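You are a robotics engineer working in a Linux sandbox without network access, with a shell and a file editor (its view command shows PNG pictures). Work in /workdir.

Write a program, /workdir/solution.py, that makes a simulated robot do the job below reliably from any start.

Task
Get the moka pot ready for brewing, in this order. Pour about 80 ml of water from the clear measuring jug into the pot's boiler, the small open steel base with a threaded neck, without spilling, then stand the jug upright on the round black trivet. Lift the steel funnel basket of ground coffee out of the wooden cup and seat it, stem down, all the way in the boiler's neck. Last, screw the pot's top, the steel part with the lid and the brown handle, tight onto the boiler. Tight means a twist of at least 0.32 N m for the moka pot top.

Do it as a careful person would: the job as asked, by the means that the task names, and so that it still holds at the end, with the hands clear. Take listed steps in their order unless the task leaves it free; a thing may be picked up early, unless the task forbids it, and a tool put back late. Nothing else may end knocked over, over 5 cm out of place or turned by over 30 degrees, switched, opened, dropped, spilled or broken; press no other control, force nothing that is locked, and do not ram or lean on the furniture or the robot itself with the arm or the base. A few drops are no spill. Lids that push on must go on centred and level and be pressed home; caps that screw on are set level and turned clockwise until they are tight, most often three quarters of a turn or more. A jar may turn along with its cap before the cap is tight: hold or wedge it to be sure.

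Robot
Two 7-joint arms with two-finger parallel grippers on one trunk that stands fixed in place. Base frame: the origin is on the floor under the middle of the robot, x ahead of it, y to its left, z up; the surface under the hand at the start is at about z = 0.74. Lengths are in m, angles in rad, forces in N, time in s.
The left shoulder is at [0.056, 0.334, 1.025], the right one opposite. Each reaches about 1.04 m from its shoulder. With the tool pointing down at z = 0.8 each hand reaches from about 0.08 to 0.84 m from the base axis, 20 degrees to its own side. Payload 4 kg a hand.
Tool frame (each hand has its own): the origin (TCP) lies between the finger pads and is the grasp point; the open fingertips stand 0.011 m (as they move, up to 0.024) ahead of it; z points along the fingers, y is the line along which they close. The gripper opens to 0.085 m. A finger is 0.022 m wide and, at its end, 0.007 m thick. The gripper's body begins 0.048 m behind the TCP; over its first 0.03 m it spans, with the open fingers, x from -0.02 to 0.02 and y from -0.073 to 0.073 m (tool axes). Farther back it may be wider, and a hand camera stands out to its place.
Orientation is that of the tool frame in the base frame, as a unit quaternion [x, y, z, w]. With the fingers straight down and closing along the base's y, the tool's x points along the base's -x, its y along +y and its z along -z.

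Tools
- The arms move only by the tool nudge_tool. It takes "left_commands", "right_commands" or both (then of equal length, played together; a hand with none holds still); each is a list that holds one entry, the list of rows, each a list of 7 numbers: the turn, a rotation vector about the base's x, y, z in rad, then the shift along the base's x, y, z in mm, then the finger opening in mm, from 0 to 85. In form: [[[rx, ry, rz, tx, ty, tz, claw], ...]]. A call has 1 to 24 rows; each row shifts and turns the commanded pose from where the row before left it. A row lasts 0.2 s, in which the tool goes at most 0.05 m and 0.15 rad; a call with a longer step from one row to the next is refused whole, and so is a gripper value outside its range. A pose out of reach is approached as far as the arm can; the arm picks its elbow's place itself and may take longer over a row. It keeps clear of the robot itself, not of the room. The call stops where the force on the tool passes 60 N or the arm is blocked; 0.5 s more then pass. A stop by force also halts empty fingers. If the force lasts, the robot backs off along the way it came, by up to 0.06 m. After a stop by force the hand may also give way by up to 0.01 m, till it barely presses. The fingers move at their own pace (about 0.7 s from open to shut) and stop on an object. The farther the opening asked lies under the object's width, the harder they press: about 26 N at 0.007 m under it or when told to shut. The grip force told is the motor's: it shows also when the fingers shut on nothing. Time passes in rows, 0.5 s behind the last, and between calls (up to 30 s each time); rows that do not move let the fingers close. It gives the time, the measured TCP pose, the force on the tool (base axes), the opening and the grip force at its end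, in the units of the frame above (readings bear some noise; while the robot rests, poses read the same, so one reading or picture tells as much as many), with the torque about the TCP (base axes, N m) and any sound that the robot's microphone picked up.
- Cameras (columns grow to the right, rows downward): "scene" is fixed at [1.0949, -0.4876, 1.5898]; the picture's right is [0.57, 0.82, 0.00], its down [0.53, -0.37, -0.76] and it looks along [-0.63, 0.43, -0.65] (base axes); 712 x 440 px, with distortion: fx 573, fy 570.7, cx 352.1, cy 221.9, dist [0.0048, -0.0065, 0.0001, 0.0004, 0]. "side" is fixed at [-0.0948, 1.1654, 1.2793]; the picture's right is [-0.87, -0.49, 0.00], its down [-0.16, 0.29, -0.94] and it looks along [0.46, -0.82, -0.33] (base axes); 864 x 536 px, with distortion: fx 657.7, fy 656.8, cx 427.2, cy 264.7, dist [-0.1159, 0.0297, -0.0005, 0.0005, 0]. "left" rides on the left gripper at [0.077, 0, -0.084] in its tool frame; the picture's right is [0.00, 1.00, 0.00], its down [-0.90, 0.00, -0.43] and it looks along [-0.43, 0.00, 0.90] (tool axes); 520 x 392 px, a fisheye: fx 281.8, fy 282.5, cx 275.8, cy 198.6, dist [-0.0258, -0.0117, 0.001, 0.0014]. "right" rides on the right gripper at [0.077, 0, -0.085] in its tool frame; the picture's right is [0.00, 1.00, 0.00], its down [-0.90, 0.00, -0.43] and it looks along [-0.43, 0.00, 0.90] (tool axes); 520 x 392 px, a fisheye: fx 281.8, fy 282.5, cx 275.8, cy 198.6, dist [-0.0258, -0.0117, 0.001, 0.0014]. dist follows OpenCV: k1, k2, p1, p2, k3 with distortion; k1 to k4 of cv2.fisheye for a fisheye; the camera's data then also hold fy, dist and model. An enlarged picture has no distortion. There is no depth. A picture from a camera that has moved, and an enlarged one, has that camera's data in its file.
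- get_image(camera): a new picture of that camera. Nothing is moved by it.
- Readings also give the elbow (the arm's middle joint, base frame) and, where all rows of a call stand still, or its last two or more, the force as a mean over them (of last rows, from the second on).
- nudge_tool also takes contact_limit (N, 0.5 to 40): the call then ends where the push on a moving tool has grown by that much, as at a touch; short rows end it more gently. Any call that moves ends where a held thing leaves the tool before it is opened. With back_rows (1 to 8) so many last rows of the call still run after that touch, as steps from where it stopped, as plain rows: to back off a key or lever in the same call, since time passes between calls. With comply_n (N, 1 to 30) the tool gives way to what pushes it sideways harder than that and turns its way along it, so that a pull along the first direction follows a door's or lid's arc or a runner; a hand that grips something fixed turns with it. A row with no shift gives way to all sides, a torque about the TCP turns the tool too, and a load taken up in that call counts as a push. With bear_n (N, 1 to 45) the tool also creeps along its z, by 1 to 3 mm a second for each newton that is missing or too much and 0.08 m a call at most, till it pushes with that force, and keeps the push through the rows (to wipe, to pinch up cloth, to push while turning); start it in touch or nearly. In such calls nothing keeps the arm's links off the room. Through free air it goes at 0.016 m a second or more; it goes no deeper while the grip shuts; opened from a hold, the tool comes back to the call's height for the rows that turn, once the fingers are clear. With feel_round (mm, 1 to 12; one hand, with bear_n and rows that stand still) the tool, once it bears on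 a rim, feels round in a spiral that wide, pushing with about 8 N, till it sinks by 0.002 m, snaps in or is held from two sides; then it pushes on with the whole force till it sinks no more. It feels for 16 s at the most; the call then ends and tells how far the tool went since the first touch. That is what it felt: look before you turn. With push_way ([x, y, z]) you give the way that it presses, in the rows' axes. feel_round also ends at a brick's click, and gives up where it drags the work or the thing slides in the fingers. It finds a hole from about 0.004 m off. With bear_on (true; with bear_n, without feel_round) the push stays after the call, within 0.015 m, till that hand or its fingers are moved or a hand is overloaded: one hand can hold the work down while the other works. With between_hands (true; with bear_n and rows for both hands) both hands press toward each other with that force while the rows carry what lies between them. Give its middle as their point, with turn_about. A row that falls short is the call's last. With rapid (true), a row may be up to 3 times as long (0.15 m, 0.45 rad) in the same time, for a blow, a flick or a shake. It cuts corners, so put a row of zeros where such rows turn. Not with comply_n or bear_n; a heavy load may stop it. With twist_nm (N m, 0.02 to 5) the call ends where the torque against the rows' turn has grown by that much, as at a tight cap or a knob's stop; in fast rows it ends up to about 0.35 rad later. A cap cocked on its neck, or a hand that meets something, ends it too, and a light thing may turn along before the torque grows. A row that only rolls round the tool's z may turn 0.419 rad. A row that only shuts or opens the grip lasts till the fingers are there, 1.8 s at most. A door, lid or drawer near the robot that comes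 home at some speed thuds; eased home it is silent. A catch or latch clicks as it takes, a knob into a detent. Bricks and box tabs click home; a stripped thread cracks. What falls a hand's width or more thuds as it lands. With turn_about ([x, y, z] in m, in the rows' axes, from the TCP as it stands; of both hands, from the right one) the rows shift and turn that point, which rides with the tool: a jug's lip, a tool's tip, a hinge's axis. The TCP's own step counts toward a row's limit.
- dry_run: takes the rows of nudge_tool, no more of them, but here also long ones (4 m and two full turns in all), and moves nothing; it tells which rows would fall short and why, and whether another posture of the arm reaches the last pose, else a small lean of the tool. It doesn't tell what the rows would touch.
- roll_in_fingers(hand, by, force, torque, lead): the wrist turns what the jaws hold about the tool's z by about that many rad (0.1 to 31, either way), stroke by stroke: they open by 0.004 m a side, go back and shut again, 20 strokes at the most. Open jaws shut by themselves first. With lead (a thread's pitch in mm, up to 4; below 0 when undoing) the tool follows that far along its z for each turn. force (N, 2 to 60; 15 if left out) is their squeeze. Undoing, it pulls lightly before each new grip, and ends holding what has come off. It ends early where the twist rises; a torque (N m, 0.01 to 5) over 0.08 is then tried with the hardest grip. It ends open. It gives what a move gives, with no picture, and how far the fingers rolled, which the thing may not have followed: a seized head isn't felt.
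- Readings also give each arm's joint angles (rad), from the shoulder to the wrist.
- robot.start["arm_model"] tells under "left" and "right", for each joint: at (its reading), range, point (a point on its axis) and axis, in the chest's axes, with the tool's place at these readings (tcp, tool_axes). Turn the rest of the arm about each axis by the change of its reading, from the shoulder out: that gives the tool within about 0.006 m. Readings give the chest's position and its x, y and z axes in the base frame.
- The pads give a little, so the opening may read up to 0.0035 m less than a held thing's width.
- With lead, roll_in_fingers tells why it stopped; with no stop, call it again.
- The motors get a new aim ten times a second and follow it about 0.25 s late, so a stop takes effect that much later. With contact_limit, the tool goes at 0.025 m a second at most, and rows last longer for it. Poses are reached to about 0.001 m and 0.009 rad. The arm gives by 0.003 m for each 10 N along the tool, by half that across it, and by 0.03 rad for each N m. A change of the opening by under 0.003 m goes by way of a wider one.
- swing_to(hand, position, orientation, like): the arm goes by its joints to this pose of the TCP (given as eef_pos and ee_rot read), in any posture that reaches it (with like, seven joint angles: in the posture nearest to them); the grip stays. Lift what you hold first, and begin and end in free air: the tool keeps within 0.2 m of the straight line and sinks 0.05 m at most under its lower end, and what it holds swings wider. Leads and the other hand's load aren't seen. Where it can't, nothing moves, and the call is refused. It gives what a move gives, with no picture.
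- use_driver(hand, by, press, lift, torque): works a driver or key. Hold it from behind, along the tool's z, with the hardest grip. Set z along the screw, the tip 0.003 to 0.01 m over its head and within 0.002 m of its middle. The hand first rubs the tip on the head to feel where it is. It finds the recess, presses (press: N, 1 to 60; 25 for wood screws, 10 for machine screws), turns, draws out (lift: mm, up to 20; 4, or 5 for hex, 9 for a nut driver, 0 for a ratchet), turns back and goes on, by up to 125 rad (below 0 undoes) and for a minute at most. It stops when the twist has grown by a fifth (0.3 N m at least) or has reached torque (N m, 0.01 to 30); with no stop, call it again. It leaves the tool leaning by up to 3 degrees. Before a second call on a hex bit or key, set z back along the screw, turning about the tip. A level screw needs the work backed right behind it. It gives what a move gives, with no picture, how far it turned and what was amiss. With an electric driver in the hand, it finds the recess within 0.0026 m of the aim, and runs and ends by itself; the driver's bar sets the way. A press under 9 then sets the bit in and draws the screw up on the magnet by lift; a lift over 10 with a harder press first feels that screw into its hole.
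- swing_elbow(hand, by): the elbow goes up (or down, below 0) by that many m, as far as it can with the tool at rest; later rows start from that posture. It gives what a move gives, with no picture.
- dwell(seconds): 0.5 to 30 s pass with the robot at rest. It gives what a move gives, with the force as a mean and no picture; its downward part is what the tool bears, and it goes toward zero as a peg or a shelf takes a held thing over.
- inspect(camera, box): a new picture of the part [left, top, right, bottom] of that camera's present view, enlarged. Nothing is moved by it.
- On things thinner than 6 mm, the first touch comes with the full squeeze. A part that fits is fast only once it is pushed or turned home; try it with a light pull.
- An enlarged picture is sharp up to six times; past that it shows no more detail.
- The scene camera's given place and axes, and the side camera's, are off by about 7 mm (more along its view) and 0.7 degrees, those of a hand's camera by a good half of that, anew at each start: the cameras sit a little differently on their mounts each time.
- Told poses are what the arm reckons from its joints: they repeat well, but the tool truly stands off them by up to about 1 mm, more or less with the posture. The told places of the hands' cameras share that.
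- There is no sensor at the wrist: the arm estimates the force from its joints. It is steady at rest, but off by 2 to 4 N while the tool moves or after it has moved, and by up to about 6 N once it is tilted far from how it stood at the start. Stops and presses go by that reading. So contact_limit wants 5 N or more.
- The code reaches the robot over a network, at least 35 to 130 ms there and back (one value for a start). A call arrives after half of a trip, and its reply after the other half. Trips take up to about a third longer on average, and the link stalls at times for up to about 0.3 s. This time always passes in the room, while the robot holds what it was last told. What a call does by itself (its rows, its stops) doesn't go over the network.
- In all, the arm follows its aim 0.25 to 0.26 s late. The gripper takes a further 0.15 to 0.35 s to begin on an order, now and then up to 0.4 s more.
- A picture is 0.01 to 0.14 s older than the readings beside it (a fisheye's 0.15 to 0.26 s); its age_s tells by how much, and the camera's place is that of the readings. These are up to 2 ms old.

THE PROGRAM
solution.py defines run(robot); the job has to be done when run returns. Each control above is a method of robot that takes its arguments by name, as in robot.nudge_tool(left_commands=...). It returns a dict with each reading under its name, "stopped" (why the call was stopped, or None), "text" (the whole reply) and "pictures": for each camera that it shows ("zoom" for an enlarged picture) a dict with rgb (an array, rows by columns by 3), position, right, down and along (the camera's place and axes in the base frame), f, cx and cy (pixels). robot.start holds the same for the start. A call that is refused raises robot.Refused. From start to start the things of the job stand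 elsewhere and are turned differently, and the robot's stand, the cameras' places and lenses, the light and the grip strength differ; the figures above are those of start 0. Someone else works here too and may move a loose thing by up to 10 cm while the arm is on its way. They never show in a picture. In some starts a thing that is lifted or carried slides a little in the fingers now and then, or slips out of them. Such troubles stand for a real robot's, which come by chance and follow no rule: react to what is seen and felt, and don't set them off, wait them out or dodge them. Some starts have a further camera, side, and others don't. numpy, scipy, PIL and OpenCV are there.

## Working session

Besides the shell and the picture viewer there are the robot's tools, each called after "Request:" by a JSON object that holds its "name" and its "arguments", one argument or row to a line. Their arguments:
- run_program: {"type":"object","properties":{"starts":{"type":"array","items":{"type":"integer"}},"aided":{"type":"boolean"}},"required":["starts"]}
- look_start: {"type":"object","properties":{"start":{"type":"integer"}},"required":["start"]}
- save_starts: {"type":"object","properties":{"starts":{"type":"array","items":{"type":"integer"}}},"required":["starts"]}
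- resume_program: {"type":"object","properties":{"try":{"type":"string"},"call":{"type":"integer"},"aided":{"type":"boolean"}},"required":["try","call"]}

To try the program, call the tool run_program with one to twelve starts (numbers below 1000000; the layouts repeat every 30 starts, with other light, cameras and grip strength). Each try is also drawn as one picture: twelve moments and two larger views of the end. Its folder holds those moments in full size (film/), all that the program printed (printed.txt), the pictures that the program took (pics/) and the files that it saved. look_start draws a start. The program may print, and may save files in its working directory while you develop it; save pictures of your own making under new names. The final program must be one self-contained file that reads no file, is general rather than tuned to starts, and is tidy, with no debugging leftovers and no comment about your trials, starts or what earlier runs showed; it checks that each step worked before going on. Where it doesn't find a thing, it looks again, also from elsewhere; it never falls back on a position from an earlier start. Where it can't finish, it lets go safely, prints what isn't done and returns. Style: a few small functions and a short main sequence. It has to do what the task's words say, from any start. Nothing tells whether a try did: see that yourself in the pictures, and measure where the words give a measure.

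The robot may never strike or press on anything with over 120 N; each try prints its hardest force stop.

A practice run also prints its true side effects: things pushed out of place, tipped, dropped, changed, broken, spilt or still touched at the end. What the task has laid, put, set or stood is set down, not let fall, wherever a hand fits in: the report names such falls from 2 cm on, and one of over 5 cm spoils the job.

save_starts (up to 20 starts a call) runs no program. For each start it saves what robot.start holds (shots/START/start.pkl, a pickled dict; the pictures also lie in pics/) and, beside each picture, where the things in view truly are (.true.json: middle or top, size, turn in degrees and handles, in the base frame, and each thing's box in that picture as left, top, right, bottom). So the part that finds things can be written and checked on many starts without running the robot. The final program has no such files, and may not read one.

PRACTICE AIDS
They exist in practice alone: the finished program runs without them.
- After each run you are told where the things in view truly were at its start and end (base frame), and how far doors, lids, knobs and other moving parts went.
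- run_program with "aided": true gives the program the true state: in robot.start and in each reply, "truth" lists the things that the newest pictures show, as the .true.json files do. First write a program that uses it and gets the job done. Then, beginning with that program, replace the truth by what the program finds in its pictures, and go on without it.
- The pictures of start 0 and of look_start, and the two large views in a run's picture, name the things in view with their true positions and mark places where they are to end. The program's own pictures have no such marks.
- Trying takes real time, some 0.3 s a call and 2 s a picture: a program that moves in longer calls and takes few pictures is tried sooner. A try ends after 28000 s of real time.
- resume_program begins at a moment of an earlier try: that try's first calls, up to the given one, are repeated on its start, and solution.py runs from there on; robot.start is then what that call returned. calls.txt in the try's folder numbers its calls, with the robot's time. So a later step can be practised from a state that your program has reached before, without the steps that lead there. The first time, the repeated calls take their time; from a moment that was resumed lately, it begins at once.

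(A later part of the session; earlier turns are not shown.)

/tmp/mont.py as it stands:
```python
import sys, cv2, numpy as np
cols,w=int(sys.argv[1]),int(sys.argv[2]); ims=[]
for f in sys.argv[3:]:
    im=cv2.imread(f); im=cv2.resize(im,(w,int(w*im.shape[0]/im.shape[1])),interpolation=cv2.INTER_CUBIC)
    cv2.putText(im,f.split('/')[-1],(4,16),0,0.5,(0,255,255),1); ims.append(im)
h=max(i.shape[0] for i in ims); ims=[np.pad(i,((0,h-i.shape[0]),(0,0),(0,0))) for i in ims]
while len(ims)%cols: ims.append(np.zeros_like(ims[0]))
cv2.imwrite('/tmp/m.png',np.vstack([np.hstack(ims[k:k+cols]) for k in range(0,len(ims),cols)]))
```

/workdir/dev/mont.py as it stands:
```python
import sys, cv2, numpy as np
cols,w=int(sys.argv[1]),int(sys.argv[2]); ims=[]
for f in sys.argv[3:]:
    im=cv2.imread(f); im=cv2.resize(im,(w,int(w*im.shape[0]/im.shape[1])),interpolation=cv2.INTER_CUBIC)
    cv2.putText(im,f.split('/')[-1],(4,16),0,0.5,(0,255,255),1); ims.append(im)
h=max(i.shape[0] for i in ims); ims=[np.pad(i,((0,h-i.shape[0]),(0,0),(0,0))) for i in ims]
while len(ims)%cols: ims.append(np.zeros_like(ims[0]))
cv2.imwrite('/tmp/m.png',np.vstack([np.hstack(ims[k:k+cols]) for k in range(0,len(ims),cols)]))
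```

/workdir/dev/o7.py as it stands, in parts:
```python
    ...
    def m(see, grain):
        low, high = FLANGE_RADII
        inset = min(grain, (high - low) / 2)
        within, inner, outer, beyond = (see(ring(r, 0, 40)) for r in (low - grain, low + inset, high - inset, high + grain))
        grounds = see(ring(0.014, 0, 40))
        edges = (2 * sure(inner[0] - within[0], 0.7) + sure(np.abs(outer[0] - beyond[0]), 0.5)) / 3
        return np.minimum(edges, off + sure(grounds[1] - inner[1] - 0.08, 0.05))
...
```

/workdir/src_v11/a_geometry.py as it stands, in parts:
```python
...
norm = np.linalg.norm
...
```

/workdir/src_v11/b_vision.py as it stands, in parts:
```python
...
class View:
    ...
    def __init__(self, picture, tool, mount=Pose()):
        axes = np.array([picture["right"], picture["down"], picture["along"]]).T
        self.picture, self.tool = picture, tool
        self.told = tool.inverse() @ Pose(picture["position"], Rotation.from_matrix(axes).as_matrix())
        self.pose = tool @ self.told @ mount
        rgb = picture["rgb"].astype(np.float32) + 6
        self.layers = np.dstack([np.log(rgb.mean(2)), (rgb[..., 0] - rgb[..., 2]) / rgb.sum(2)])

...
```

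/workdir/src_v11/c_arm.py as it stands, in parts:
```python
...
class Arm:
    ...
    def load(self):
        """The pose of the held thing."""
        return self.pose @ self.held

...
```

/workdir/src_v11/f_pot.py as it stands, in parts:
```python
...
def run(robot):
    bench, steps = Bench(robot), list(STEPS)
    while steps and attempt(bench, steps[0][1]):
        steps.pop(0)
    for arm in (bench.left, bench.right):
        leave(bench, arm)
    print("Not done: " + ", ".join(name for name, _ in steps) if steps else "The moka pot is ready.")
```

View /tmp/m_end.png

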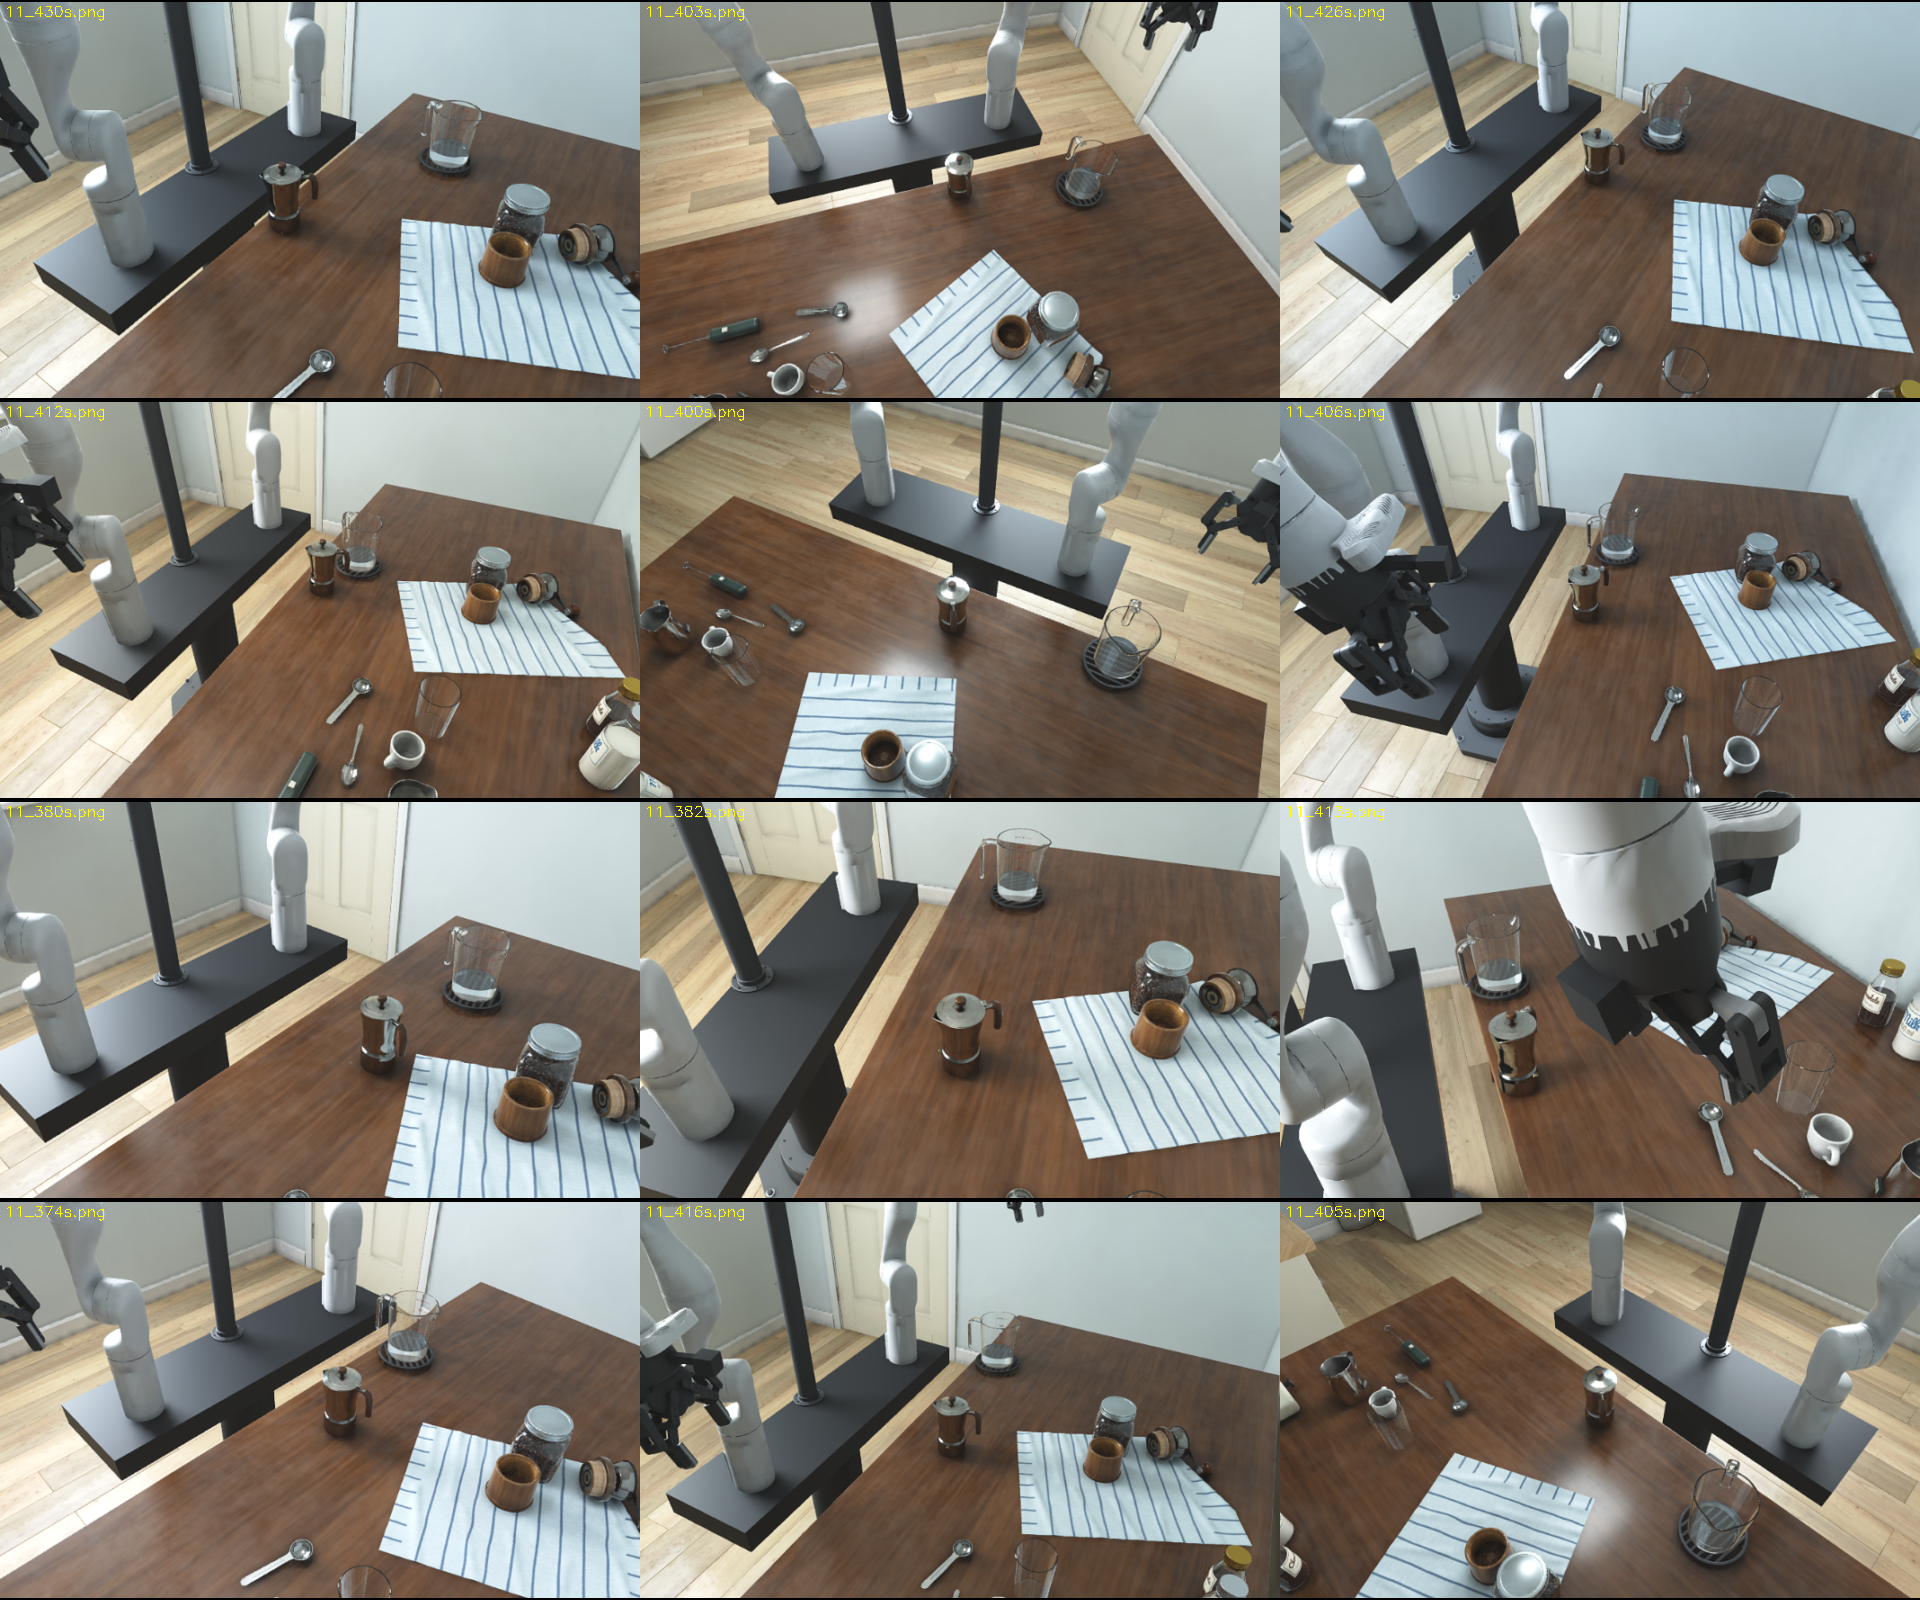

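View /tmp/m_zoom.png

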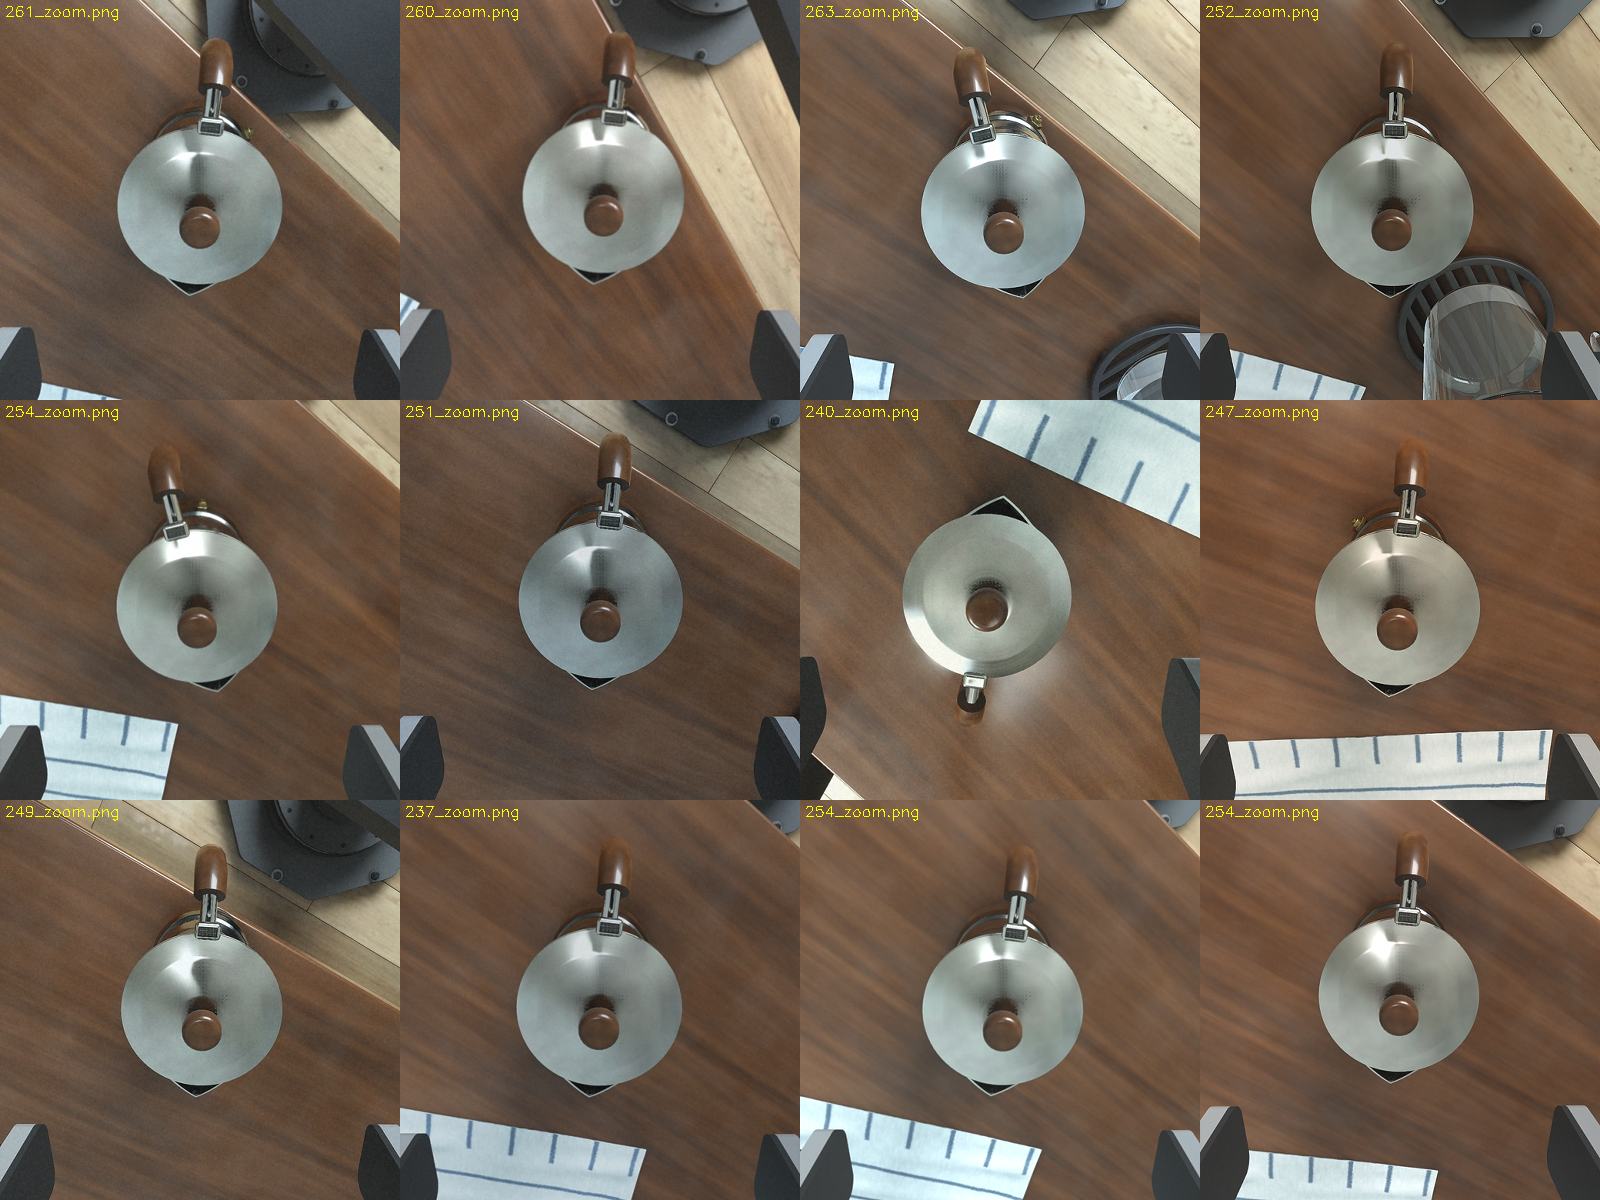

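```bash
cd /workdir && python - <<'EOF'
import glob,json,subprocess,numpy as np
out=[]
for d in sorted(glob.glob('runs/074_*')):
    fs=sorted(glob.glob(d+'/pics/*_zoom.json'))
    J=[json.load(open(f)) for f in fs]
    # longest stretch from one camera place = the pour watch; take its last picture
    best=(0,0); i=0
    while i<len(J):
        j=i
        while j+1<len(J) and np.linalg.norm(np.subtract(J[j+1]['position'],J[i]['position']))<0.003: j+=1
        if j-i>best[0]: best=(j-i,j)
        i=j+1
    out.append(fs[best[1]].replace('.json','.png'))
subprocess.run(['python','dev/mont.py','4','400',*out]); subprocess.run(['cp','/tmp/m.png','/tmp/m_water.png'])
EOF
F=""; for d in runs/071_*; do F="$F $(ls $d/film/11_*.png)"; done; python dev/mont.py 4 480 $F && cp /tmp/m.png /tmp/m_end71.png
```

```text
(no output)
```

View /tmp/m_water.png

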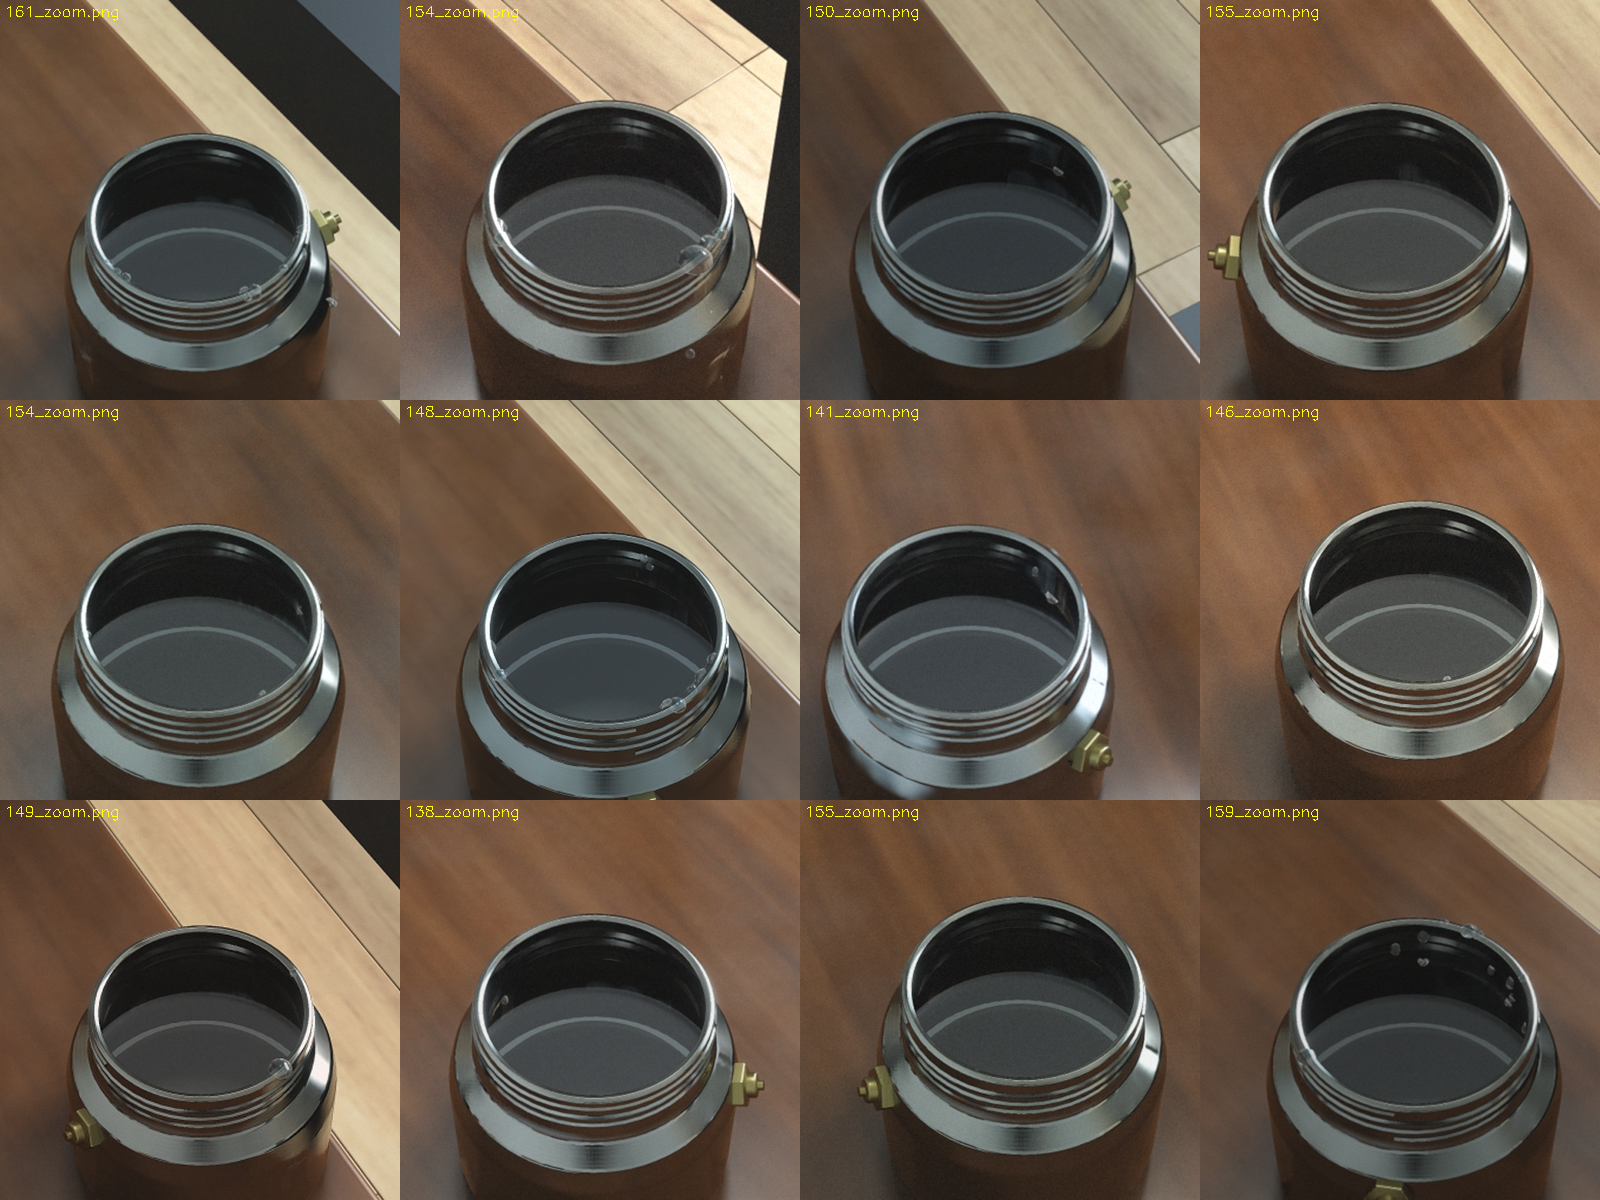

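View /tmp/m_end71.png

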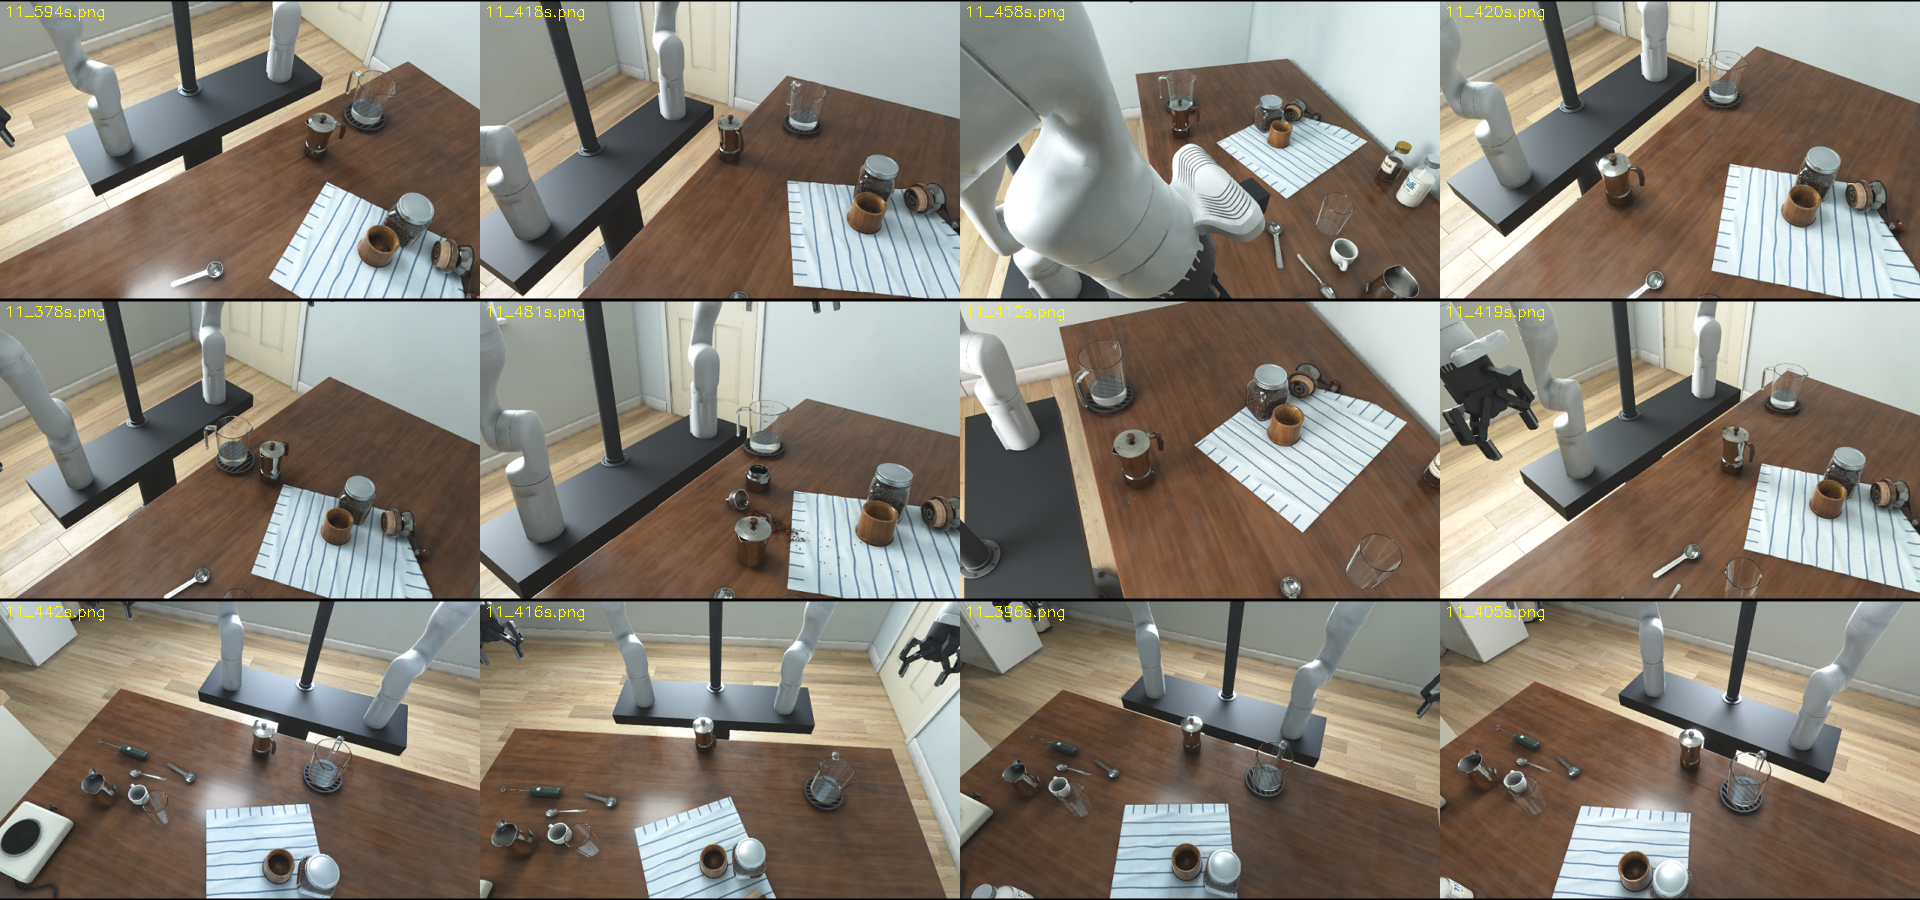

